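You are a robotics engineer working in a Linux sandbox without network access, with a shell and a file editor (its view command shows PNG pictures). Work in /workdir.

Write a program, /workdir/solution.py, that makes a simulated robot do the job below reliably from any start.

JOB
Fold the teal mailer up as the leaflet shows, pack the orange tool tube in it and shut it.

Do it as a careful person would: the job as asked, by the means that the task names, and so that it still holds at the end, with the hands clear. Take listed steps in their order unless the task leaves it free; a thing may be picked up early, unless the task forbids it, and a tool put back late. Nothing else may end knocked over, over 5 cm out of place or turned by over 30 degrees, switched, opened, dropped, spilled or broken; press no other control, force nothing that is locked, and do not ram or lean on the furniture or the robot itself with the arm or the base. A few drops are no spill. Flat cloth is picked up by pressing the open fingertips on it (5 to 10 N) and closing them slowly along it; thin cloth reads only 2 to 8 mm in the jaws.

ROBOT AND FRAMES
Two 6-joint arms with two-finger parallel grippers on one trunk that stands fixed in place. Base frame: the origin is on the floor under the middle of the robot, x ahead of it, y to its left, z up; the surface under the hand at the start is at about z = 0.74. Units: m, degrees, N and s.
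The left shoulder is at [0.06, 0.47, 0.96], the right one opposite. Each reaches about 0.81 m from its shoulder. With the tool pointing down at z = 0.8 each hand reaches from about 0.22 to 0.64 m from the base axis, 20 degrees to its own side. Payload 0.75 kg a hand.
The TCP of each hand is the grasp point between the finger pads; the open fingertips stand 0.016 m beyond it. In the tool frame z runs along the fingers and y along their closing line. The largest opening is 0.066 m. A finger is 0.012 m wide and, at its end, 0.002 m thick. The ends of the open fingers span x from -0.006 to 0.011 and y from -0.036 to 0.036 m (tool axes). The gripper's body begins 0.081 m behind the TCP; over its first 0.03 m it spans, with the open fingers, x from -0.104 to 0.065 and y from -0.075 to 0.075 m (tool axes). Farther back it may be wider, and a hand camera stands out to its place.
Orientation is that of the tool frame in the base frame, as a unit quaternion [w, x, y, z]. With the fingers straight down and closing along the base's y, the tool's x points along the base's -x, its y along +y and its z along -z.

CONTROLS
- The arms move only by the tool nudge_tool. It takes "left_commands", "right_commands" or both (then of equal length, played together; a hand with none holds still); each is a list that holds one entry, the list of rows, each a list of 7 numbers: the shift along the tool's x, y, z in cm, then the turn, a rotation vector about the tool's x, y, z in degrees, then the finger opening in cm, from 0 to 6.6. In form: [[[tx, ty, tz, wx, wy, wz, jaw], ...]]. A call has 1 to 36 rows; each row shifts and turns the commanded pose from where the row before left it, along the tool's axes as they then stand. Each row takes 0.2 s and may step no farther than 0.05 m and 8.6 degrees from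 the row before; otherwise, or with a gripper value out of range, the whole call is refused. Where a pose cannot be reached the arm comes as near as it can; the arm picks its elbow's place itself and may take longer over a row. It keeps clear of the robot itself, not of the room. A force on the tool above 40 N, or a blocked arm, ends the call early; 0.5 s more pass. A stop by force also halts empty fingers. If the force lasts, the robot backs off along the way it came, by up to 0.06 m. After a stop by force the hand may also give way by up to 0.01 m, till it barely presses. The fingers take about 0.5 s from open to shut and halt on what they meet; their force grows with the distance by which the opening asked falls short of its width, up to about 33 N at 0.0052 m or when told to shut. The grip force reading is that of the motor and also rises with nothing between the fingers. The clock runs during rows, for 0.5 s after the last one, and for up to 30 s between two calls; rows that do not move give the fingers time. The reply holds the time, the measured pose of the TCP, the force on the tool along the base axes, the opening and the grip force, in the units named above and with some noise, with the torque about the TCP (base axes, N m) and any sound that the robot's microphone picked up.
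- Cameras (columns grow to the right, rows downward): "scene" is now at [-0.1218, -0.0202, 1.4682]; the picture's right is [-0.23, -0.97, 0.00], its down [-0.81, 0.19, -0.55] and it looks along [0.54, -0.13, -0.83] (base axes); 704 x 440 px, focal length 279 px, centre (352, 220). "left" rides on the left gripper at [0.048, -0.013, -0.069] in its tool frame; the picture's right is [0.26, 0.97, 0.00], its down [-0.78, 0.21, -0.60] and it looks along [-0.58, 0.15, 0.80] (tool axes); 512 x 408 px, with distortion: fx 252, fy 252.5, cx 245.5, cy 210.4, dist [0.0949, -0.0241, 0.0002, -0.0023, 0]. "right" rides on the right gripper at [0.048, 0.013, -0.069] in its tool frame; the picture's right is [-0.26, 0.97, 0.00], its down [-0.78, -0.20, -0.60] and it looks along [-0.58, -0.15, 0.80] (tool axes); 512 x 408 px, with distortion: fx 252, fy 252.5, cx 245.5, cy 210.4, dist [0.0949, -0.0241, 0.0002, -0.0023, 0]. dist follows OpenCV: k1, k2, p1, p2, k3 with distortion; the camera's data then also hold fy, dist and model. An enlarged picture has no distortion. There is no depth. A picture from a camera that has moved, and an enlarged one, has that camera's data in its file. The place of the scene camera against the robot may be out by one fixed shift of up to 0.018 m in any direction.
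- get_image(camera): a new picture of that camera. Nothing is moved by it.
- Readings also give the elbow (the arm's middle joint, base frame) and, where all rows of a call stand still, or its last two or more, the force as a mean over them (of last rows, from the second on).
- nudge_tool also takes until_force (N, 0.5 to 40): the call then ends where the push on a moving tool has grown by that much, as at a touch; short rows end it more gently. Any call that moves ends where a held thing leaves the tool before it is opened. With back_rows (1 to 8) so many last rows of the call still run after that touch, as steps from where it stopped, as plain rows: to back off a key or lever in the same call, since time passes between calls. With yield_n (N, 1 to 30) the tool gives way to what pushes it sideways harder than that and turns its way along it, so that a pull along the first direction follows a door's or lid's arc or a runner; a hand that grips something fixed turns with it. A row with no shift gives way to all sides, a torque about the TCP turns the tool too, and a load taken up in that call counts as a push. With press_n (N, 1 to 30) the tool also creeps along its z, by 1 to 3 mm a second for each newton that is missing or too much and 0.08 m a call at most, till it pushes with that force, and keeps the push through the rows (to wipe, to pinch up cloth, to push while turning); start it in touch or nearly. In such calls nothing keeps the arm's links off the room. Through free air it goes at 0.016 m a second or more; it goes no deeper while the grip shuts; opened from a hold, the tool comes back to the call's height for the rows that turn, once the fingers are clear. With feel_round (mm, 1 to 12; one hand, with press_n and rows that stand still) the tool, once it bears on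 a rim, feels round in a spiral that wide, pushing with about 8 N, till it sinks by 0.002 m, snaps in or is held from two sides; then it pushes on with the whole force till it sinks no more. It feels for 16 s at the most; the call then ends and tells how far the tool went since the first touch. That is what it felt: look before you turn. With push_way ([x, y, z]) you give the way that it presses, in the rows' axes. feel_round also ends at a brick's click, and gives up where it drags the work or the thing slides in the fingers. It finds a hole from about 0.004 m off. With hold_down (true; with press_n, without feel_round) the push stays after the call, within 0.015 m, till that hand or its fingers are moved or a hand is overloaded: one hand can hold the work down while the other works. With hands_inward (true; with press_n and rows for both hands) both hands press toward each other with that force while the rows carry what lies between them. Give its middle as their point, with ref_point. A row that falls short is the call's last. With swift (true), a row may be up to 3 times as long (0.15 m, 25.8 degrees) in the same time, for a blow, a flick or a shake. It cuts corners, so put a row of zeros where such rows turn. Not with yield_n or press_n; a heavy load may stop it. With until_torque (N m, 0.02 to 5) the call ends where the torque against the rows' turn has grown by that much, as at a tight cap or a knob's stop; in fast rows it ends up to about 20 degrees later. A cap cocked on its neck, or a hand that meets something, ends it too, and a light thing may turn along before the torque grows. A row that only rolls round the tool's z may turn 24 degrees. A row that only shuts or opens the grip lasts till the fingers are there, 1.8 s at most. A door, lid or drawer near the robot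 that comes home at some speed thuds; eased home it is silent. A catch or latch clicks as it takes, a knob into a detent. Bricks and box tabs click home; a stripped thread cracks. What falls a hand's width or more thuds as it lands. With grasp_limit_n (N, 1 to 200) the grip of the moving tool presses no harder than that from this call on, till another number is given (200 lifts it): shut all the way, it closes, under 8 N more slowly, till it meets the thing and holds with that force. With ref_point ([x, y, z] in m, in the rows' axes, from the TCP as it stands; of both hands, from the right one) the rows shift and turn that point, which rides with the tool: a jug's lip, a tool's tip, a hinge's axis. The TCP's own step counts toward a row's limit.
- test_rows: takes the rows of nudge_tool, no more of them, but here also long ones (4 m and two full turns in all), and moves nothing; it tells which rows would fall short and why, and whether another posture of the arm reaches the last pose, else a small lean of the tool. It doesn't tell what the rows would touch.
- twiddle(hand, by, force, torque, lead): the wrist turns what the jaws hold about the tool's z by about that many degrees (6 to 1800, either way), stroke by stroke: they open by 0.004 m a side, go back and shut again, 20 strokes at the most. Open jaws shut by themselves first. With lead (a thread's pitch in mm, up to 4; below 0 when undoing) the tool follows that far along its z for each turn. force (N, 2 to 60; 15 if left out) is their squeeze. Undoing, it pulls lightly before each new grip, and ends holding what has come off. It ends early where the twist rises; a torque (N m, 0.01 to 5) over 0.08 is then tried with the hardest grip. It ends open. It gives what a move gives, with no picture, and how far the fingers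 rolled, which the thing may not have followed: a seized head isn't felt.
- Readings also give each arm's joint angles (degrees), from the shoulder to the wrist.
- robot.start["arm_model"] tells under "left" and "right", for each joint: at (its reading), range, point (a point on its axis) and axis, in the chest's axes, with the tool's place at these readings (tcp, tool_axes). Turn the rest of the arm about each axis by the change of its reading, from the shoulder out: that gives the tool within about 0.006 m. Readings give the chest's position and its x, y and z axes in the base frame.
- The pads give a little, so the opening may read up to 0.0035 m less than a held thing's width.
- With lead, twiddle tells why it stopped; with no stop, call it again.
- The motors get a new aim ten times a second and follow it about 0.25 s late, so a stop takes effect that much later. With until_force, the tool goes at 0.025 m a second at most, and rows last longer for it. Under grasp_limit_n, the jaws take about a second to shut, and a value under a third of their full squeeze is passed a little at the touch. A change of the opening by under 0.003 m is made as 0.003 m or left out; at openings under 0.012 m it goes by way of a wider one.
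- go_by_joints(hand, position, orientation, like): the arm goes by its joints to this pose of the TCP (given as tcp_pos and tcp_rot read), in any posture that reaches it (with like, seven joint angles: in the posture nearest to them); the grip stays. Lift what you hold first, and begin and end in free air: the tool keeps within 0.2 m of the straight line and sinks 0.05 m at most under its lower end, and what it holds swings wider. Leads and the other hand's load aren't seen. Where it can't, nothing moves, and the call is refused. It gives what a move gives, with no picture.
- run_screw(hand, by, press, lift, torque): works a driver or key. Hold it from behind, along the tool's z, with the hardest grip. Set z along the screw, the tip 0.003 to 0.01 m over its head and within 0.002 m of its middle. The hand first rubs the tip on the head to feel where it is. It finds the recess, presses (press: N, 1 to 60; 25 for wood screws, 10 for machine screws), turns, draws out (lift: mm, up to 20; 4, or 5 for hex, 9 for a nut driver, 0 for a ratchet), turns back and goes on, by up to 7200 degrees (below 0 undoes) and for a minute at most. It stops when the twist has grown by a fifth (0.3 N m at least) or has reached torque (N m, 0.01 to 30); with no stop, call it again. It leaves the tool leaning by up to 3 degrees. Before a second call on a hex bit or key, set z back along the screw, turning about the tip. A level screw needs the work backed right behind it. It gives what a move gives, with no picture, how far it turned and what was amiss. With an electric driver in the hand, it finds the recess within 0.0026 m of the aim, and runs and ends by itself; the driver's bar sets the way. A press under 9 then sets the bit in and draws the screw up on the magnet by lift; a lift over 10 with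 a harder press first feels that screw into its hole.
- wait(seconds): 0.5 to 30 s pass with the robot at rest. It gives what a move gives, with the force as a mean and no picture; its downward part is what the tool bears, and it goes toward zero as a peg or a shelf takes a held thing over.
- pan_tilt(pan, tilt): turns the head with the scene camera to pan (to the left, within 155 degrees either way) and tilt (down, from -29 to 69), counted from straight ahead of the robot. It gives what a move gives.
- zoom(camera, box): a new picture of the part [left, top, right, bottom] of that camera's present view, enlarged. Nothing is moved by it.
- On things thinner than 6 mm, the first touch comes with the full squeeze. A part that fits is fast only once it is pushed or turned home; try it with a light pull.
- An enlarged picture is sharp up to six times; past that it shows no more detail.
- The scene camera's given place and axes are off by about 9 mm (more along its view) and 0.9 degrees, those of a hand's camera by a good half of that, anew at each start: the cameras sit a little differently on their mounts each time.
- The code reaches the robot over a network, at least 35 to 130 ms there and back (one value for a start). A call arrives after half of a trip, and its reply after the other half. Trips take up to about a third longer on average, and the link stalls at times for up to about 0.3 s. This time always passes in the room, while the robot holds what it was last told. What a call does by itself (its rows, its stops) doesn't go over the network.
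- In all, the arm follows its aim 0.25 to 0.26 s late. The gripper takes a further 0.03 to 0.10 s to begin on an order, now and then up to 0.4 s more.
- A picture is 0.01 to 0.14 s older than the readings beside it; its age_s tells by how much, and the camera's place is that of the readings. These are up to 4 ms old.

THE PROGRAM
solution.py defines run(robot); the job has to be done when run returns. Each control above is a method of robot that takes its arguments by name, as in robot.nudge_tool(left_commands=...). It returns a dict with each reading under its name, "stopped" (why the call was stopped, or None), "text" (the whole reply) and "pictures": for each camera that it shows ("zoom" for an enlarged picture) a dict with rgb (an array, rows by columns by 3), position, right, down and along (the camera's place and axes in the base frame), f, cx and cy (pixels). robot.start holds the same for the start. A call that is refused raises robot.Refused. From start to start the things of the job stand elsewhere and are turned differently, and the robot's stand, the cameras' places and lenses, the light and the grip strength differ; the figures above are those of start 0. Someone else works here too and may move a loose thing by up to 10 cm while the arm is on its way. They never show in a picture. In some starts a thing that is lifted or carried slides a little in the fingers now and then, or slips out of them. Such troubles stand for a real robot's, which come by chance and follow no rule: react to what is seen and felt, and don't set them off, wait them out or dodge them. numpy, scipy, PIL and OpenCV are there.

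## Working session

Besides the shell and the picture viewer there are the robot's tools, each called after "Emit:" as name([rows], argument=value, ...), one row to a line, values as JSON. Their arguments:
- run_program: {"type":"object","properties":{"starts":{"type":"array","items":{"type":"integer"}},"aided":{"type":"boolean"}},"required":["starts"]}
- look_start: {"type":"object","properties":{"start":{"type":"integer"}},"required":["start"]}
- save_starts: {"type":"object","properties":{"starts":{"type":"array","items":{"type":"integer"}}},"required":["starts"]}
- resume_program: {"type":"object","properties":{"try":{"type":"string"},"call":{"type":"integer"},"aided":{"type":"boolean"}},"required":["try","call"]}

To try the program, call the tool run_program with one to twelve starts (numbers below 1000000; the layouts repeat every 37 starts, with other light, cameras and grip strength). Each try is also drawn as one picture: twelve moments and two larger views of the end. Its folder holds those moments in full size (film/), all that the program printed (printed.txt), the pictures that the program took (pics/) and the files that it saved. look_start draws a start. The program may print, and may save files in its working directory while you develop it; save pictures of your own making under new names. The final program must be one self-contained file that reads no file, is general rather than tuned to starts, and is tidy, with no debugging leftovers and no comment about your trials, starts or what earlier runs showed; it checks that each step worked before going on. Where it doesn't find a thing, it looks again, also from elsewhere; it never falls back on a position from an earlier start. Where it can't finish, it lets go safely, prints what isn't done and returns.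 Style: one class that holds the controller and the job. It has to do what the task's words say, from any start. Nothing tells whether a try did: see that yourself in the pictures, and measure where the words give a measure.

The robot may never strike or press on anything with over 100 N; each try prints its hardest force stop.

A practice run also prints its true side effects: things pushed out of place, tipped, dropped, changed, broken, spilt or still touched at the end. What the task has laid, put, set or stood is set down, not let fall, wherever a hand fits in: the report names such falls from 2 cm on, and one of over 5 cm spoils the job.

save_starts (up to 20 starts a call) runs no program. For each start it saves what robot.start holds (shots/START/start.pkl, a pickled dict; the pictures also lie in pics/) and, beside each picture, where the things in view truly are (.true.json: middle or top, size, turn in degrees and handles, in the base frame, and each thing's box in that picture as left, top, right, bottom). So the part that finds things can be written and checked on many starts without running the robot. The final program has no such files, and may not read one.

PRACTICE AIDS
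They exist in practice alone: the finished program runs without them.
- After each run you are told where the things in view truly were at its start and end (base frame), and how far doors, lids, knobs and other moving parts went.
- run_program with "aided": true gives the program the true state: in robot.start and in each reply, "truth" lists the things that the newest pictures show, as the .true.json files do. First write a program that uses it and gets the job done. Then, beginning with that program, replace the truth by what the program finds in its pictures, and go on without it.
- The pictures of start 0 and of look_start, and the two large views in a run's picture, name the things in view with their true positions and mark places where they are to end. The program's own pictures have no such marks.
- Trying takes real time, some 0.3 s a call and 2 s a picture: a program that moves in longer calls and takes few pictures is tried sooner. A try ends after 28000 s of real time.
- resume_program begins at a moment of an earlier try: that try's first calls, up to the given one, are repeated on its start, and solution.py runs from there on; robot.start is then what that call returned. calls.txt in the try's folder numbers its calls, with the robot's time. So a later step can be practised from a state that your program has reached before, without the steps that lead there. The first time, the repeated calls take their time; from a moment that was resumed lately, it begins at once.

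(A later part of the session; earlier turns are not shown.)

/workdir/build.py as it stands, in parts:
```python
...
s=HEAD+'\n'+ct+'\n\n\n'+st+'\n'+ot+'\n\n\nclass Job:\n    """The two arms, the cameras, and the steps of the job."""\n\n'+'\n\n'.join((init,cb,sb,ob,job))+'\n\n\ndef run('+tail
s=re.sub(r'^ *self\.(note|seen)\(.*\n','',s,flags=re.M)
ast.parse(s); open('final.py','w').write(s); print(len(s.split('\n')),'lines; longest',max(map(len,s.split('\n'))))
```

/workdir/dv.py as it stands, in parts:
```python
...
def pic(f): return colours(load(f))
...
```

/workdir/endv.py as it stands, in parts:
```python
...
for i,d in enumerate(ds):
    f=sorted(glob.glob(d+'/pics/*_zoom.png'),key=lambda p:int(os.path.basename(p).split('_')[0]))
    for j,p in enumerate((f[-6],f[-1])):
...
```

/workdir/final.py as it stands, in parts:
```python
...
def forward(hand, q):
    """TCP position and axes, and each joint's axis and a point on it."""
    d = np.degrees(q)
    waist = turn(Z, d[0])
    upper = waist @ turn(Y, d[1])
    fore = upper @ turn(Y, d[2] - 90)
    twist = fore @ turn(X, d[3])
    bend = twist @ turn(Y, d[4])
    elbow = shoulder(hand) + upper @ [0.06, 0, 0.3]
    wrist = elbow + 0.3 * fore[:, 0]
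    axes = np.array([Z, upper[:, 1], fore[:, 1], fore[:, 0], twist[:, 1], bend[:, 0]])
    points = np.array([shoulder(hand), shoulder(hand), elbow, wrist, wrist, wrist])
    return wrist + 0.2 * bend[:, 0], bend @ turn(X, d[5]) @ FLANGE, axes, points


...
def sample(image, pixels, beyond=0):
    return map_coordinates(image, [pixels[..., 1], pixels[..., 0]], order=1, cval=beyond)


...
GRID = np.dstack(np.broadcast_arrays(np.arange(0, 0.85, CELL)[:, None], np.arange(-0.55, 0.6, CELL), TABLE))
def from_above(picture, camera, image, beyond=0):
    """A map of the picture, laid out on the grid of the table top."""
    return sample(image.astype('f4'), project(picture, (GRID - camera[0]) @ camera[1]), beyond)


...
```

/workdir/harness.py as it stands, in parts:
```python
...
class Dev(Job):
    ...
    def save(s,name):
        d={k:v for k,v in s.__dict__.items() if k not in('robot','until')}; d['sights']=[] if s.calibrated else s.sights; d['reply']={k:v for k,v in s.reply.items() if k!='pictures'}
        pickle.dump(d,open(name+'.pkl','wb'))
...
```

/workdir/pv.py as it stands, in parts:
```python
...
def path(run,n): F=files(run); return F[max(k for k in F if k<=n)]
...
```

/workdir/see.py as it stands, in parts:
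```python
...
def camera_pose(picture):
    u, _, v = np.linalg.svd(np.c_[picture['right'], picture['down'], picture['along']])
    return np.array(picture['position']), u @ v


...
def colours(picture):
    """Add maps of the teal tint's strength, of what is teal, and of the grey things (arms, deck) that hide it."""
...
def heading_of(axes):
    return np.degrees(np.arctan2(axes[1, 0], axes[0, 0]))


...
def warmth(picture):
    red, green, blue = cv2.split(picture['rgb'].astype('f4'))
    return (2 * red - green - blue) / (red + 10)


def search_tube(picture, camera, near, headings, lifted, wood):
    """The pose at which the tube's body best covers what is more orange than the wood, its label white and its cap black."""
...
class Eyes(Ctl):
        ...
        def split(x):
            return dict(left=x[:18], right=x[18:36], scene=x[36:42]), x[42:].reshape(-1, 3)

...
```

View /workdir/m.png

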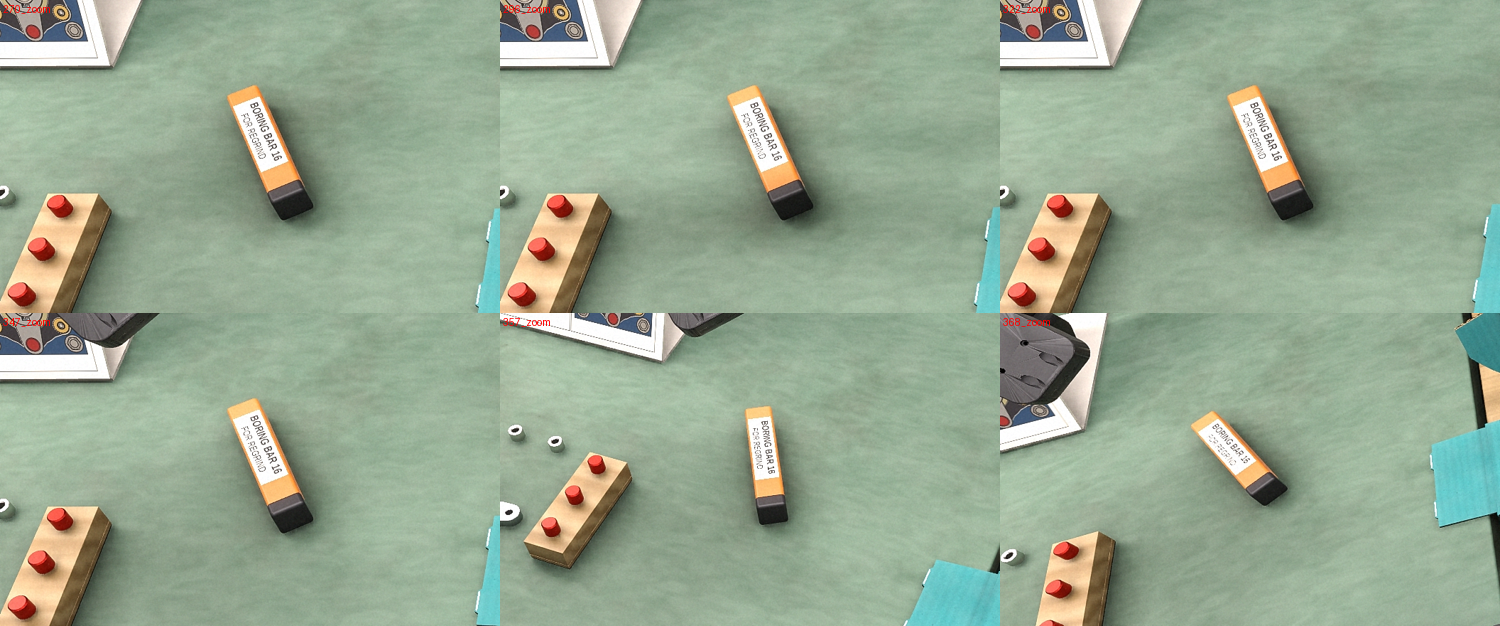

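```bash
cd /workdir && cat v10.py; cat dv.py | head -40; ls runs/079_start37/pics | head -8; OMP_NUM_THREADS=1 python3 - <<'E'
import json,numpy as np,cv2
from PIL import Image
from see import *
P='/workdir/runs/082_start29/pics/'
def load(f):
    d=json.load(open(f+'.json')); d['rgb']=np.array(Image.open(f+'.png').convert('RGB')); return colours(d)
import glob
print([f.split('/')[-1] for f in sorted(glob.glob(P+'0[0-3]*png'))])
for f in ['270_zoom','296_zoom','322_zoom','347_zoom','357_zoom','368_zoom']:
    p=load(P+f); cam=camera_pose(p)
    for wood in (0.45,0.55,0.65):
        pose,sc=search_tube(p,cam,np.array([.49,.4,.74]),range(0,360,12),0,wood); print(f,wood,pose[0].round(3),round(heading_of(pose[1])),round(sc,2),end=' | ')
    print()
p=load(P+'347_zoom'); rgb=p['rgb']
for x,y in ((345,135),(395,255),(385,262),(370,200),(410,290)): print(rgb[y,x],warmth(p)[y,x].round(2),cv2.cvtColor(rgb.astype('f4')/255,cv2.COLOR_RGB2HSV)[y,x].round(2))
E
```

```text
from dv import *
import pv
def level(p):
    x,y=GRID[:,0,0],GRID[0,:,1]; w=from_above(p,camera_pose(p),warmth(p))[(x>.28)&(x<.7)][:,(y>-.15)&(y<.2)]; return np.median(w[w>.3])
for run,n,near in(('057_start2',36,(.49,.41)),('057_start2',21,(.43,.12)),('057_start4',21,(.58,0)),('057_start4',24,(.58,0)),('057_start2',42,(.67,-.08)),('057_start2',44,(.59,-.52)),('057_start1',21,(.5,.12)),('057_start7',21,(.5,.12))):
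    p=pic(pv.path(run,n)); wood=level(pic(pv.path(run,19))); r=search_tube(p,camera_pose(p),np.array([*near,.74]),range(0,360,6),0,wood); print(run,n,round(float(wood),2),r[0][0],round(float(r[1]),2))
o=[]
for st in range(20):
    p=pic(f'shots/{st}/pics/000_scene.png'); wood=level(p); T=json.load(open(glob.glob(f'shots/{st}/pics/*scene*.true.json')[0])); T=T if isinstance(T,list) else T['things']; t=[x for x in T if 'tube' in x['name']][0]
    r=search_tube(p,camera_pose(p),np.array([.5,.12,.74]),range(0,360,12),0,wood)
    c=camera_pose(p); px=project(p,(np.array(t['centre'])-c[0])@c[1]).astype(int); p['rgb']=p['rgb'].copy(); p['rgb'][max(px[1]-30,0):px[1]+30,px[0]-30:px[0]+30]=(60,120,90)
    n=search_tube(p,camera_pose(p),np.array([.5,.12,.74]),range(0,360,12),0,wood)
    o.append(f"{st}:{1000*np.linalg.norm(r[0][0][:2]-t['centre'][:2]):.0f}mm/{r[1]:.2f}/{n[1]:.2f}")
print(*o)
from see import *
import json,glob,time,pickle
from dev import load
np.set_printoptions(precision=2,suppress=True,linewidth=200)
FLAT=dict.fromkeys(PANELS,0.)
ab=lambda k:''.join(w[0] for w in k.split())
def doubt(pose,ang=1e-3,**k): return np.r_[pose,[k.get(ab(n),ang) for n in PANELS]]
def draw(c,cam,pose,ang,span=3):
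    o,A=pose; pn,pt,px,out=borders(c,1000*(cam[0]-o)@A,A.T@cam[1],folded(ang)); off,f,h=offsets(c,px,out,span)
    im=cv2.resize(c['rgb'],None,fx=2,fy=2)[:,:,::-1].copy()
    for p,o_,a,b,n in zip(px,off,f,h,out):
        cv2.circle(im,tuple(int(x) for x in 2*p+1),2,(0,255,0) if a and abs(o_)<0.7 else (0,255,255) if a and abs(o_)<1.5 else (255,0,0) if b else (0,0,255),-1)
    return im
def show(a): return ' '.join(f'{ab(k)}={v:.0f}' for k,v in a.items() if abs(v)>0.5)
def pic(f): return colours(load(f))
def ang(base=FLAT,**k): return {n:float(k.get(ab(n),base[n])) for n in PANELS}
def relcam(cam,p,true):
    """camera such that the fitted pose p becomes the true one"""
    R=true[1]@p[1].T; return true[0]+R@(cam[0]-p[0]),R@cam[1]
000_left.json
000_left.png
000_right.json
000_right.png
000_scene.json
000_scene.png
004_scene.json
004_scene.png
['000_left.png', '000_right.png', '000_scene.png', '004_scene.png', '005_scene.png', '006_zoom.png', '011_left.png', '012_right.png', '015_left.png', '016_right.png', '018_left.png', '020_right.png', '022_zoom.png', '023_zoom.png', '025_zoom.png', '026_zoom.png', '030_zoom.png']
270_zoom 0.45 [0.477 0.404 0.74 ] -156 0.47 | 270_zoom 0.55 [0.474 0.401 0.74 ] -144 0.47 | 270_zoom 0.65 [0.474 0.401 0.74 ] -144 0.35 | 
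296_zoom 0.45 [0.474 0.401 0.74 ] -144 0.46 | 296_zoom 0.55 [0.474 0.401 0.74 ] -144 0.32 | 296_zoom 0.65 [0.471 0.401 0.74 ] -144 0.19 | 
322_zoom 0.45 [0.474 0.401 0.74 ] -144 0.48 | 322_zoom 0.55 [0.474 0.401 0.74 ] -144 0.44 | 322_zoom 0.65 [0.474 0.404 0.74 ] -144 0.24 | 
347_zoom 0.45 [0.477 0.404 0.74 ] -156 0.41 | 347_zoom 0.55 [0.477 0.401 0.74 ] -156 0.24 | 347_zoom 0.65 [0.474 0.404 0.74 ] -144 0.02 | 
357_zoom 0.45 [0.477 0.401 0.74 ] -144 0.43 | 357_zoom 0.55 [0.477 0.404 0.74 ] -144 0.22 | 357_zoom 0.65 [0.477 0.404 0.74 ] -144 0.01 | 
368_zoom 0.45 [0.477 0.404 0.74 ] -156 0.39 | 368_zoom 0.55 [0.477 0.401 0.74 ] -156 0.21 | 368_zoom 0.65 [0.474 0.404 0.74 ] -144 0.02 | 
[252 203 130] 0.65 [35.9   0.48  0.99]
[255 196 122] 0.72 [33.38  0.52  1.  ]
[255 201 127] 0.69 [34.69  0.5   1.  ]
[255 255 255] 0.0 [0. 0. 1.]
[31 33 30] -0.02 [1.0e+02 9.0e-02 1.3e-01]
```

Emit:
save_starts(starts=[74,75,76,77,78,79,80,81,82,83,84,85,86,87,88,89,90,91,92,93])

```text
shots/74: start.pkl, pics/000_scene.true.json, pics/000_right.true.json, pics/000_left.true.json
shots/75: start.pkl, pics/000_scene.true.json, pics/000_right.true.json, pics/000_left.true.json
shots/76: start.pkl, pics/000_scene.true.json, pics/000_right.true.json, pics/000_left.true.json
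shots/77: start.pkl, pics/000_scene.true.json, pics/000_right.true.json, pics/000_left.true.json
shots/78: start.pkl, pics/000_scene.true.json, pics/000_right.true.json, pics/000_left.true.json
shots/79: start.pkl, pics/000_scene.true.json, pics/000_right.true.json, pics/000_left.true.json
shots/80: start.pkl, pics/000_scene.true.json, pics/000_right.true.json, pics/000_left.true.json
shots/81: start.pkl, pics/000_scene.true.json, pics/000_right.true.json, pics/000_left.true.json
shots/82: start.pkl, pics/000_scene.true.json, pics/000_right.true.json, pics/000_left.true.json
shots/83: start.pkl, pics/000_scene.true.json, pics/000_right.true.json, pics/000_left.true.json
shots/84: start.pkl, pics/000_scene.true.json, pics/000_right.true.json, pics/000_left.true.json
shots/85: start.pkl, pics/000_scene.true.json, pics/000_right.true.json, pics/000_left.true.json
shots/86: start.pkl, pics/000_scene.true.json, pics/000_right.true.json, pics/000_left.true.json
shots/87: start.pkl, pics/000_scene.true.json, pics/000_right.true.json, pics/000_left.true.json
shots/88: start.pkl, pics/000_scene.true.json, pics/000_right.true.json, pics/000_left.true.json
shots/89: start.pkl, pics/000_scene.true.json, pics/000_right.true.json, pics/000_left.true.json
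shots/90: start.pkl, pics/000_scene.true.json, pics/000_right.true.json, pics/000_left.true.json
shots/91: start.pkl, pics/000_scene.true.json, pics/000_right.true.json, pics/000_left.true.json
shots/92: start.pkl, pics/000_scene.true.json, pics/000_right.true.json, pics/000_left.true.json
shots/93: start.pkl, pics/000_scene.true.json, pics/000_right.true.json, pics/000_left.true.json
```

Emit:
save_starts(starts=[94,95,96,97,98,99,100,101,102,103,104,105,111,112,113,114,115,116,117,118])

```text
shots/94: start.pkl, pics/000_scene.true.json, pics/000_right.true.json, pics/000_left.true.json
shots/95: start.pkl, pics/000_scene.true.json, pics/000_right.true.json, pics/000_left.true.json
shots/96: start.pkl, pics/000_scene.true.json, pics/000_right.true.json, pics/000_left.true.json
shots/97: start.pkl, pics/000_scene.true.json, pics/000_right.true.json, pics/000_left.true.json
shots/98: start.pkl, pics/000_scene.true.json, pics/000_right.true.json, pics/000_left.true.json
shots/99: start.pkl, pics/000_scene.true.json, pics/000_right.true.json, pics/000_left.true.json
shots/100: start.pkl, pics/000_scene.true.json, pics/000_right.true.json, pics/000_left.true.json
shots/101: start.pkl, pics/000_scene.true.json, pics/000_right.true.json, pics/000_left.true.json
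shots/102: start.pkl, pics/000_scene.true.json, pics/000_right.true.json, pics/000_left.true.json
shots/103: start.pkl, pics/000_scene.true.json, pics/000_right.true.json, pics/000_left.true.json
shots/104: start.pkl, pics/000_scene.true.json, pics/000_right.true.json, pics/000_left.true.json
shots/105: start.pkl, pics/000_scene.true.json, pics/000_right.true.json, pics/000_left.true.json
shots/111: start.pkl, pics/000_scene.true.json, pics/000_right.true.json, pics/000_left.true.json
shots/112: start.pkl, pics/000_scene.true.json, pics/000_right.true.json, pics/000_left.true.json
shots/113: start.pkl, pics/000_scene.true.json, pics/000_right.true.json, pics/000_left.true.json
shots/114: start.pkl, pics/000_scene.true.json, pics/000_right.true.json, pics/000_left.true.json
shots/115: start.pkl, pics/000_scene.true.json, pics/000_right.true.json, pics/000_left.true.json
shots/116: start.pkl, pics/000_scene.true.json, pics/000_right.true.json, pics/000_left.true.json
shots/117: start.pkl, pics/000_scene.true.json, pics/000_right.true.json, pics/000_left.true.json
shots/118: start.pkl, pics/000_scene.true.json, pics/000_right.true.json, pics/000_left.true.json
```

Emit:
save_starts(starts=[119,120,121,122,123,124,125,126,127,128,129,130,131,132,133,134,135,136,137,138])

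```text
shots/119: start.pkl, pics/000_scene.true.json, pics/000_right.true.json, pics/000_left.true.json
shots/120: start.pkl, pics/000_scene.true.json, pics/000_right.true.json, pics/000_left.true.json
shots/121: start.pkl, pics/000_scene.true.json, pics/000_right.true.json, pics/000_left.true.json
shots/122: start.pkl, pics/000_scene.true.json, pics/000_right.true.json, pics/000_left.true.json
shots/123: start.pkl, pics/000_scene.true.json, pics/000_right.true.json, pics/000_left.true.json
shots/124: start.pkl, pics/000_scene.true.json, pics/000_right.true.json, pics/000_left.true.json
shots/125: start.pkl, pics/000_scene.true.json, pics/000_right.true.json, pics/000_left.true.json
shots/126: start.pkl, pics/000_scene.true.json, pics/000_right.true.json, pics/000_left.true.json
shots/127: start.pkl, pics/000_scene.true.json, pics/000_right.true.json, pics/000_left.true.json
shots/128: start.pkl, pics/000_scene.true.json, pics/000_right.true.json, pics/000_left.true.json
shots/129: start.pkl, pics/000_scene.true.json, pics/000_right.true.json, pics/000_left.true.json
shots/130: start.pkl, pics/000_scene.true.json, pics/000_right.true.json, pics/000_left.true.json
shots/131: start.pkl, pics/000_scene.true.json, pics/000_right.true.json, pics/000_left.true.json
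shots/132: start.pkl, pics/000_scene.true.json, pics/000_right.true.json, pics/000_left.true.json
shots/133: start.pkl, pics/000_scene.true.json, pics/000_right.true.json, pics/000_left.true.json
shots/134: start.pkl, pics/000_scene.true.json, pics/000_right.true.json, pics/000_left.true.json
shots/135: start.pkl, pics/000_scene.true.json, pics/000_right.true.json, pics/000_left.true.json
shots/136: start.pkl, pics/000_scene.true.json, pics/000_right.true.json, pics/000_left.true.json
shots/137: start.pkl, pics/000_scene.true.json, pics/000_right.true.json, pics/000_left.true.json
shots/138: start.pkl, pics/000_scene.true.json, pics/000_right.true.json, pics/000_left.true.json
```

```bash
cd /workdir && cat > lit.py <<'E'
from dv import *
import os
def bench(p):
    cam=camera_pose(p); rgb=np.dstack([from_above(p,cam,p['rgb'][...,k]) for k in range(3)]); x,y=GRID[:,0,0],GRID[0,:,1]
    A=rgb[(x>.28)&(x<.7)][:,(y>-.15)&(y<.2)].reshape(-1,3); w=(2*A[:,0]-A[:,1]-A[:,2])/(A[:,0]+10); wood=np.median(A[w>.3],0)
    t=from_above(p,cam,p['teal'])>.9; teal=np.median(rgb[t],0)
    B=rgb[(x>.42)&(x<.56)][:,(y>.35)&(y<.46)].reshape(-1,3); g=B[(B[:,1]>B[:,0]+12)]; green=np.median(g,0) if len(g)>50 else np.zeros(3)
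    return wood.astype(int),np.median(w[w>.3]).round(2),teal.astype(int),green.astype(int)
if __name__=='__main__':
    R=[]
    for f in glob.glob('shots/*/pics/000_scene.png')+glob.glob('runs/08[12]*/pics/000_scene.png'):
        R.append((f.split('/')[1],*bench(pic(f[:-4]+'.png'))))
    R.sort(key=lambda r:r[1].sum())
    for r in R[:7]+[R[len(R)//2]]+R[-12:]: print(*r)
    print(len(R)); R.sort(key=lambda r:r[2]); 
    for r in R[:4]+R[-4:]: print(*r)
    print('teal sat'); R.sort(key=lambda r:(r[3][1]-r[3][0])/(r[3].max()+10))
    for r in R[:5]: print(*r,((r[3][1]-r[3][0])/(r[3].max()+10)).round(2))
    print('green sat'); R.sort(key=lambda r:-(r[4][1]-r[4][0])/(r[4].max()+10))
    for r in R[:4]: print(*r,((r[4][1]-r[4][0])/(r[4].max()+10)).round(2))
E
OMP_NUM_THREADS=1 python3 lit.py
```

```text
111 [148 120  77] 0.61 [ 58 131 126] [ 98 120  95]
19 [145 122  89] 0.49 [ 61 143 154] [100 130 119]
75 [141 128  91] 0.41 [ 56 139 148] [ 94 130 115]
102 [152 126  85] 0.56 [ 59 137 137] [106 133 112]
93 [158 125  82] 0.63 [ 73 154 151] [112 134 110]
082_start24 [153 134  87] 0.51 [ 58 142 138] [ 86 115  92]
115 [157 133  86] 0.55 [ 66 149 142] [108 136 108]
132 [184 147  99] 0.65 [ 71 148 142] [102 118  93]
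119 [194 166 116] 0.51 [ 79 177 179] [130 164 140]
113 [189 166 127] 0.42 [ 77 173 184] [126 162 148]
77 [204 166 117] 0.56 [ 84 169 167] [136 160 134]
081_start21 [201 169 120] 0.54 [ 76 164 163] [104 129 106]
86 [204 171 117] 0.56 [ 78 169 163] [138 169 138]
18 [204 171 119] 0.54 [ 85 183 181] [137 166 140]
6 [224 169 108] 0.72 [ 94 180 169] [153 169 133]
082_start26 [197 173 133] 0.42 [ 81 180 191] [130 166 151]
120 [215 175 121] 0.59 [ 92 183 178] [147 169 140]
101 [218 177 118] 0.61 [101 201 192] [150 175 142]
116 [212 180 125] 0.51 [ 91 194 193] [145 178 152]
4 [228 189 125] 0.59 [ 93 199 192] [152 183 148]
92
124 [179 165 126] 0.35 [ 67 166 178] [104 144 129]
81 [169 154 116] 0.38 [ 70 170 182] [115 158 144]
75 [141 128  91] 0.41 [ 56 139 148] [ 94 130 115]
94 [171 153 111] 0.41 [ 73 172 181] [115 153 138]
91 [180 143  91] 0.65 [ 75 157 147] [112 132 101]
90 [181 144  93] 0.65 [ 68 146 140] [112 135 106]
132 [184 147  99] 0.65 [ 71 148 142] [102 118  93]
6 [224 169 108] 0.72 [ 94 180 169] [153 169 133]
teal sat
6 [224 169 108] 0.72 [ 94 180 169] [153 169 133] 0.45
120 [215 175 121] 0.59 [ 92 183 178] [147 169 140] 0.47
101 [218 177 118] 0.61 [101 201 192] [150 175 142] 0.47
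77 [204 166 117] 0.56 [ 84 169 167] [136 160 134] 0.47
123 [185 156 119] 0.48 [ 80 171 181] [132 159 145] 0.48
green sat
124 [179 165 126] 0.35 [ 67 166 178] [104 144 129] 0.26
75 [141 128  91] 0.41 [ 56 139 148] [ 94 130 115] 0.26
81 [169 154 116] 0.38 [ 70 170 182] [115 158 144] 0.26
112 [157 139 101] 0.43 [ 64 155 165] [104 139 124] 0.23
```

```bash
cd /workdir && OMP_NUM_THREADS=1 python3 - <<'E'
from lit import *
for d in ('082_start29','082_start26','082_start24','081_start21'):
    for f in sorted(glob.glob(f'runs/{d}/pics/*_scene.png')): print(d,f[-13:],*bench(pic(f)))
    f=f'runs/{d}/pics/023_zoom.png'
    if os.path.exists(f): print(d,f[-13:],*bench(pic(f)))
E
python3 - <<'E'
from PIL import Image
P='/workdir/runs/082_start29/pics/'
M=Image.new('RGB',(1408,880))
for i,f in enumerate(['000_scene','005_scene','365_scene','025_zoom']): M.paste(Image.open(P+f+'.png').convert('RGB').resize((704,440)),(704*(i%2),440*(i//2)))
M.save('/workdir/m.png')
E
```

```text
082_start29 000_scene.png [192 154 108] 0.59 [ 82 169 170] [139 162 139]
082_start29 004_scene.png [194 156 109] 0.59 [ 85 176 177] [126 147 124]
082_start29 005_scene.png [194 156 109] 0.59 [ 85 176 177] [126 147 125]
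082_start29 356_scene.png [190 155 110] 0.57 [ 54 118 117] [120 140 118]
082_start29 365_scene.png [185 151 108] 0.57 [ 51 113 113] [116 136 114]
082_start29 367_scene.png [197 161 115] 0.56 [ 56 121 121] [125 145 123]
082_start29 376_scene.png [185 150 107] 0.58 [ 51 112 112] [116 135 113]
082_start29 /023_zoom.png [186 149 102] 0.6 [ 80 168 169] [121 143 121]
082_start26 000_scene.png [197 173 133] 0.42 [ 81 180 191] [130 166 151]
082_start26 004_scene.png [190 167 127] 0.43 [ 80 179 190] [114 148 134]
082_start26 005_scene.png [190 167 127] 0.43 [ 80 179 190] [114 148 134]
082_start26 150_scene.png [193 172 132] 0.41 [ 50 116 118] [105 135 122]
082_start26 /023_zoom.png [178 154 114] 0.45 [ 74 169 179] [105 139 124]
082_start24 000_scene.png [153 134  87] 0.51 [ 58 142 138] [ 86 115  92]
082_start24 004_scene.png [159 139  91] 0.51 [ 61 150 146] [ 89 120  96]
082_start24 005_scene.png [159 139  91] 0.51 [ 61 150 146] [ 90 120  96]
082_start24 /023_zoom.png [160 140  92] 0.52 [ 62 152 148] [ 89 119  95]
081_start21 000_scene.png [201 169 120] 0.54 [ 76 164 163] [104 129 106]
081_start21 004_scene.png [206 173 123] 0.54 [ 80 172 171] [111 136 112]
081_start21 005_scene.png [206 173 123] 0.54 [ 81 172 171] [111 136 112]
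081_start21 /023_zoom.png [187 155 108] 0.56 [ 69 154 154] [ 98 122  99]
```

View /workdir/m.png

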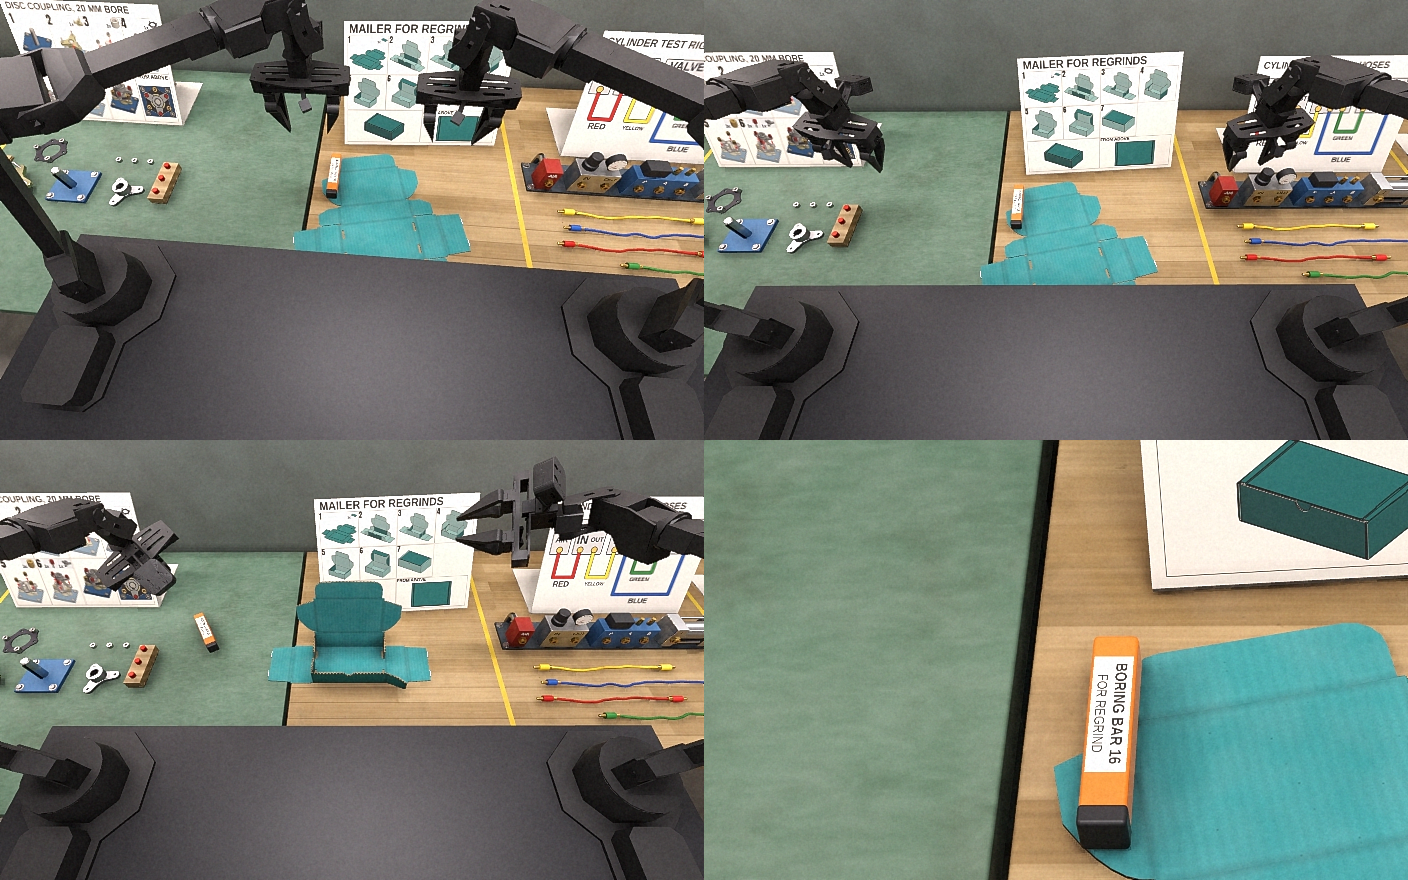

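```bash
cd /workdir && cat > tds.py <<'E'
"""dataset of spot_tube close-ups"""
from dv import *
import os,re
def level(p):
    x,y=GRID[:,0,0],GRID[0,:,1]; w=from_above(p,camera_pose(p),warmth(p))[(x>.28)&(x<.7)][:,(y>-.15)&(y<.2)]; return np.median(w[w>.3])
def centre(f):
    d=json.load(open(f[:-4]+'.json')); r=np.array(d['along'])+np.array(d['right'])*(352-d['cx'])/d['f']+np.array(d['down'])*(220-d['cy'])/d['f']
    return np.array(d['position'])+r*(0.755-d['position'][2])/r[2],d['f']
if __name__=='__main__':
    D=[]
    for d in sorted(glob.glob('runs/0[678]*_start*')):
        fs=sorted(glob.glob(d+'/pics/*_zoom.png'),key=lambda p:int(os.path.basename(p).split('_')[0]))
        if len(fs)<12 or not os.path.exists(d+'/pics/004_scene.png'): continue
        b=[f for f in fs[:6] if json.load(open(f[:-4]+'.json'))['f']<1000]
        if not b: continue
        wood=level(pic(b[0])); park=[f for f in fs if centre(f)[0][1]>.3 and centre(f)[1]>1300][1:]
        i=fs.index(b[0])
        for kind,ff in (('first',fs[i+1:i+2]),('park',park[1::max(1,len(park)//4)])):
            for f in ff: D.append((kind,f,float(wood)))
    pickle.dump(D,open('tds.pkl','wb')); print(len(D))
    R={}
    for kind,f,wood in D:
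        p=pic(f); c=centre(f)[0]; c[2]=.74
        pose,sc=search_tube(p,camera_pose(p),c,range(0,360,12),0,wood)
        R.setdefault((f.split('/')[1],kind),[]).append(sc)
    for kind in('first','park'): print(kind,' '.join(f'{k[0][:3]}/{k[0][9:]}:{min(v):.2f}' for k,v in sorted(R.items(),key=lambda kv:min(kv[1])) if k[1]==kind))
E
OMP_NUM_THREADS=1 python3 tds.py; OMP_NUM_THREADS=1 python3 - <<'E'
from dv import *
P='runs/082_start29/pics/'
a,b=pic(P+'365_scene.png'),pic(P+'347_zoom.png')
A,B=(np.dstack([from_above(p,camera_pose(p),cv2.GaussianBlur(p['rgb'][...,k].astype('f4'),(0,0),s),-1) for k in range(3)]) for p,s in((a,.6),(b,3.5)))
m=(B>0).all(2)&(A>0).all(2); q=[1,5,20,50,80,90,95,97,98,99,99.5]
for k in range(3): print(np.percentile(A[m][:,k],q).round(),np.percentile(B[m][:,k],q).round())
E
```

```text
274
first 082/29:0.18 066/10:0.58 065/10:0.58 060/6:0.58 067/10:0.58 079/41:0.62 082/26:0.63 069/49:0.63 063/4:0.65 069/43:0.65 063/12:0.66 070/49:0.67 081/22:0.67 082/30:0.69 070/15:0.70 067/15:0.71 081/23:0.71 068/15:0.71 067/14:0.71 081/20:0.72 068/5:0.73 065/5:0.73 078/50:0.73 078/40:0.74 066/5:0.74 082/27:0.74 070/44:0.74 063/13:0.74 081/21:0.76 063/7:0.76 060/2:0.77 068/18:0.78 082/28:0.78 082/31:0.79 066/11:0.80 069/38:0.81 069/46:0.81 070/46:0.81 060/1:0.82 068/19:0.83 079/45:0.83 060/9:0.83 082/24:0.83 067/17:0.84 079/37:0.84 078/39:0.84 066/8:0.85 079/54:0.85 082/25:0.85 065/0:0.86 078/53:0.86 065/16:0.87
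park 082/29:0.21 065/5:0.24 068/15:0.48 078/39:0.50 060/2:0.53 067/15:0.56 067/17:0.56 079/54:0.57 081/22:0.57 063/4:0.58 070/15:0.58 066/8:0.58 079/45:0.59 082/26:0.60 079/41:0.61 081/23:0.62 067/10:0.62 065/0:0.62 065/10:0.63 079/37:0.63 060/1:0.64 078/53:0.64 067/14:0.66 060/6:0.68 081/20:0.69 070/49:0.69 066/5:0.70 070/44:0.70 082/31:0.71 068/5:0.71 063/12:0.71 066/11:0.72 081/21:0.72 082/24:0.72 068/18:0.74 069/38:0.74 082/30:0.74 078/40:0.75 082/27:0.76 065/16:0.76 069/43:0.78 063/7:0.79 082/25:0.79 082/28:0.79 068/19:0.79 069/46:0.80 070/46:0.80 078/50:0.80 060/9:0.80 063/13:0.84
[ 65.  93. 117. 129. 138. 144. 199. 222. 234. 245. 250.] [ 64. 109. 141. 152. 161. 167. 212. 236. 243. 250. 252.]
[ 50. 102. 137. 151. 159. 164. 171. 184. 206. 235. 245.] [ 54. 111. 161. 175. 184. 189. 195. 205. 214. 228. 240.]
[ 36.  82. 115. 127. 136. 141. 146. 172. 192. 225. 235.] [ 44.  92. 138. 150. 158. 163. 167. 184. 204. 221. 237.]
```

```bash
cd /workdir && nproc && cat > tneg.py <<'E'
from tds import *
import random
random.seed(1)
D=[d for d in pickle.load(open('tds.pkl','rb')) if not (d[0]=='first' and 'start29' in d[1])]
woods={d[1].split('/')[1]:d[2] for d in D}; woods['082_start29']=.6
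P='runs/082_start29/pics/'
D+=[('first',P+'025_zoom.png',.6)]+[('park',P+f'{n}_zoom.png',.6) for n in(270,296,322,347,357,368)]
for n in (348,350,351,352,353,358,360,361,362,363,369,371,372,373,374): D.append(('neg',P+f'{n}_zoom.png',.6))
for r,w in woods.items():
    fs=sorted(glob.glob(f'runs/{r}/pics/*_zoom.png'),key=lambda p:int(os.path.basename(p).split('_')[0]))
    m=[f for f in fs[14:-22] if centre(f)[0][1]<.12]
    for f in random.sample(m,min(len(m),2)): D.append(('neg',f,w))
    if r[:3] in('081','082','078','079') and 'start29' not in r:
        b=[f for f in fs[-40:] if centre(f)[1]>1300 and centre(f)[0][1]<.12 and abs(centre(f)[0][0]-.39)<.03]
        if b: D.append(('box',b[-1],w))
pickle.dump(D,open('tds2.pkl','wb')); from collections import Counter; print(Counter(d[0] for d in D))
E
OMP_NUM_THREADS=1 python3 tneg.py; cat > tev.py <<'E'
from tds import *
import sys,see
from multiprocessing import Pool
def expose(rgb,g):
    lin=(rgb/255.)**2.2; lin[...,0]*=1+0.5*np.clip((rgb[...,0]-235.)/20,0,1)*(g>1); lin*=g
    lin+=0.18*np.maximum(lin-1,0).sum(2,keepdims=True)*(g>1)
    return (255*np.clip(lin,0,1)**(1/2.2)).astype('u1')
G=(1,0.55,1.5,2.1)
def old(p,c,wood,hs):
    import see_v10
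    return see_v10.search_tube(p,camera_pose(p),c,hs,0,wood)
def new(p,c,wood,hs): return see.search_tube(p,camera_pose(p),c,hs,0,wood)
def one(d):
    kind,f,wood=d; p=load(f); c=centre(f)[0]; c[2]=.74; rgb=p['rgb']; o=[]
    for g in G:
        p['rgb']=expose(rgb,g); pose,sc=F(p,c,wood,range(0,360,12)); o.append((pose[0],heading_of(pose[1]),sc))
    return o
if __name__=='__main__':
    F=globals()[sys.argv[1]]; D=pickle.load(open('tds2.pkl','rb'))
    with Pool(6) as P: R=P.map(one,D)
    pickle.dump(R,open(f'tev_{sys.argv[1]}.pkl','wb')); ref=pickle.load(open('tev_old.pkl','rb'))
    nm=lambda f:f[5:8]+'/'+f.split('start')[1].split('/')[0]+':'+os.path.basename(f)[:3]
    for kind in('first','park','box','neg'):
        for k,g in enumerate(G):
            I=[i for i,d in enumerate(D) if d[0]==kind]; s=np.array([R[i][k][2] for i in I]); o=np.argsort(-s if kind=='neg' else s)
            e=np.array([1000*np.linalg.norm(R[i][k][0]-ref[i][0][0]) for i in I]); flip=sum(abs((R[i][k][1]-ref[i][0][1]+180)%360-180)>30 for i in I)
            print(kind,g,f'med {np.median(s):.2f}',*[f'{nm(D[I[j]][1])}={s[j]:.2f}' for j in o[:4]],'' if kind=='neg' else f'| >7mm:{(e>7).sum()} >15mm:{(e>15).sum()} flip:{flip} of {len(I)}')
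E
time OMP_NUM_THREADS=1 python3 tev.py old
```

```text
2
Counter({'park': 228, 'neg': 115, 'first': 52, 'box': 19})
first 1 med 0.74 066/10:021=0.58 065/10:021=0.58 060/6:021=0.58 067/10:021=0.58 | >7mm:0 >15mm:0 flip:0 of 52
first 0.55 med 0.73 060/6:021=0.57 066/10:021=0.58 065/10:021=0.58 067/10:021=0.59 | >7mm:0 >15mm:0 flip:0 of 52
first 1.5 med 0.51 065/10:021=0.07 067/10:021=0.07 066/10:021=0.09 082/29:025=0.18 | >7mm:0 >15mm:0 flip:0 of 52
first 2.1 med 0.42 066/10:021=0.01 065/10:021=0.01 067/10:021=0.02 082/29:025=0.12 | >7mm:6 >15mm:5 flip:5 of 52
park 1 med 0.71 082/29:347=0.12 082/29:357=0.13 082/29:368=0.15 082/29:349=0.21 | >7mm:0 >15mm:0 flip:0 of 228
park 0.55 med 0.66 082/29:347=0.11 082/29:357=0.13 082/29:368=0.15 082/29:349=0.22 | >7mm:37 >15mm:16 flip:37 of 228
park 1.5 med 0.58 082/29:368=-0.12 082/29:347=-0.10 082/29:357=-0.09 082/29:296=-0.08 | >7mm:5 >15mm:5 flip:2 of 228
park 2.1 med 0.47 082/29:357=-0.16 082/29:296=-0.15 082/29:270=-0.14 082/29:322=-0.14 | >7mm:10 >15mm:7 flip:4 of 228
box 1 med 0.50 079/37:764=-0.05 079/41:717=-0.04 078/53:699=-0.02 079/45:718=-0.00 | >7mm:0 >15mm:0 flip:0 of 19
box 0.55 med 0.38 079/41:717=-0.01 079/37:764=-0.00 078/40:782=-0.00 079/45:718=-0.00 | >7mm:12 >15mm:7 flip:10 of 19
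box 1.5 med 0.49 079/41:717=-0.07 079/37:764=-0.03 078/53:699=-0.03 078/39:849=-0.02 | >7mm:7 >15mm:6 flip:7 of 19
box 2.1 med 0.48 079/37:764=-0.03 078/53:699=-0.02 079/45:718=-0.01 078/39:849=-0.01 | >7mm:9 >15mm:9 flip:9 of 19
neg 1 med -0.01 060/1:647=0.43 067/10:678=0.38 065/0:635=0.27 060/6:567=0.21 
neg 0.55 med -0.01 067/10:678=0.42 060/1:647=0.34 065/0:635=0.24 082/29:353=0.17 
neg 1.5 med -0.01 060/1:647=0.50 067/10:678=0.35 065/0:635=0.27 060/6:567=0.20 
neg 2.1 med -0.01 060/1:647=0.52 060/6:567=0.27 067/10:678=0.25 078/50:557=0.25 
real	7m35.281s
user	14m23.513s
sys	0m11.961s
```

```bash
cd /workdir && OMP_NUM_THREADS=1 python3 - <<'E'
from tev import *
from PIL import Image,ImageDraw
D=pickle.load(open('tds2.pkl','rb'))
def find(r,s,n): return [d[1] for d in D if f'{r}_start{s}/pics/{n}_' in d[1]][0]
L=[(find(*a),g) for *a,g in (('060',1,647,1),('067',10,678,1),('065',0,635,1),('060',6,567,1),('079',37,764,1),('065',10,'021',1),('065',10,'021',1.5),('065',10,'021',2.1),('082',29,347,1),('082',29,347,1.5),('082',29,'025',1.5),('082',29,374,1.5))]
M=Image.new('RGB',(1408,660))
for i,(f,g) in enumerate(L):
    im=Image.fromarray(expose(load(f)['rgb'],g)).resize((352,220)); ImageDraw.Draw(im).text((3,3),f'{f[5:]} x{g}',fill='red'); M.paste(im,(352*(i%4),220*(i//4)))
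M.save('m.png')
E
```

```text
(no output)
```

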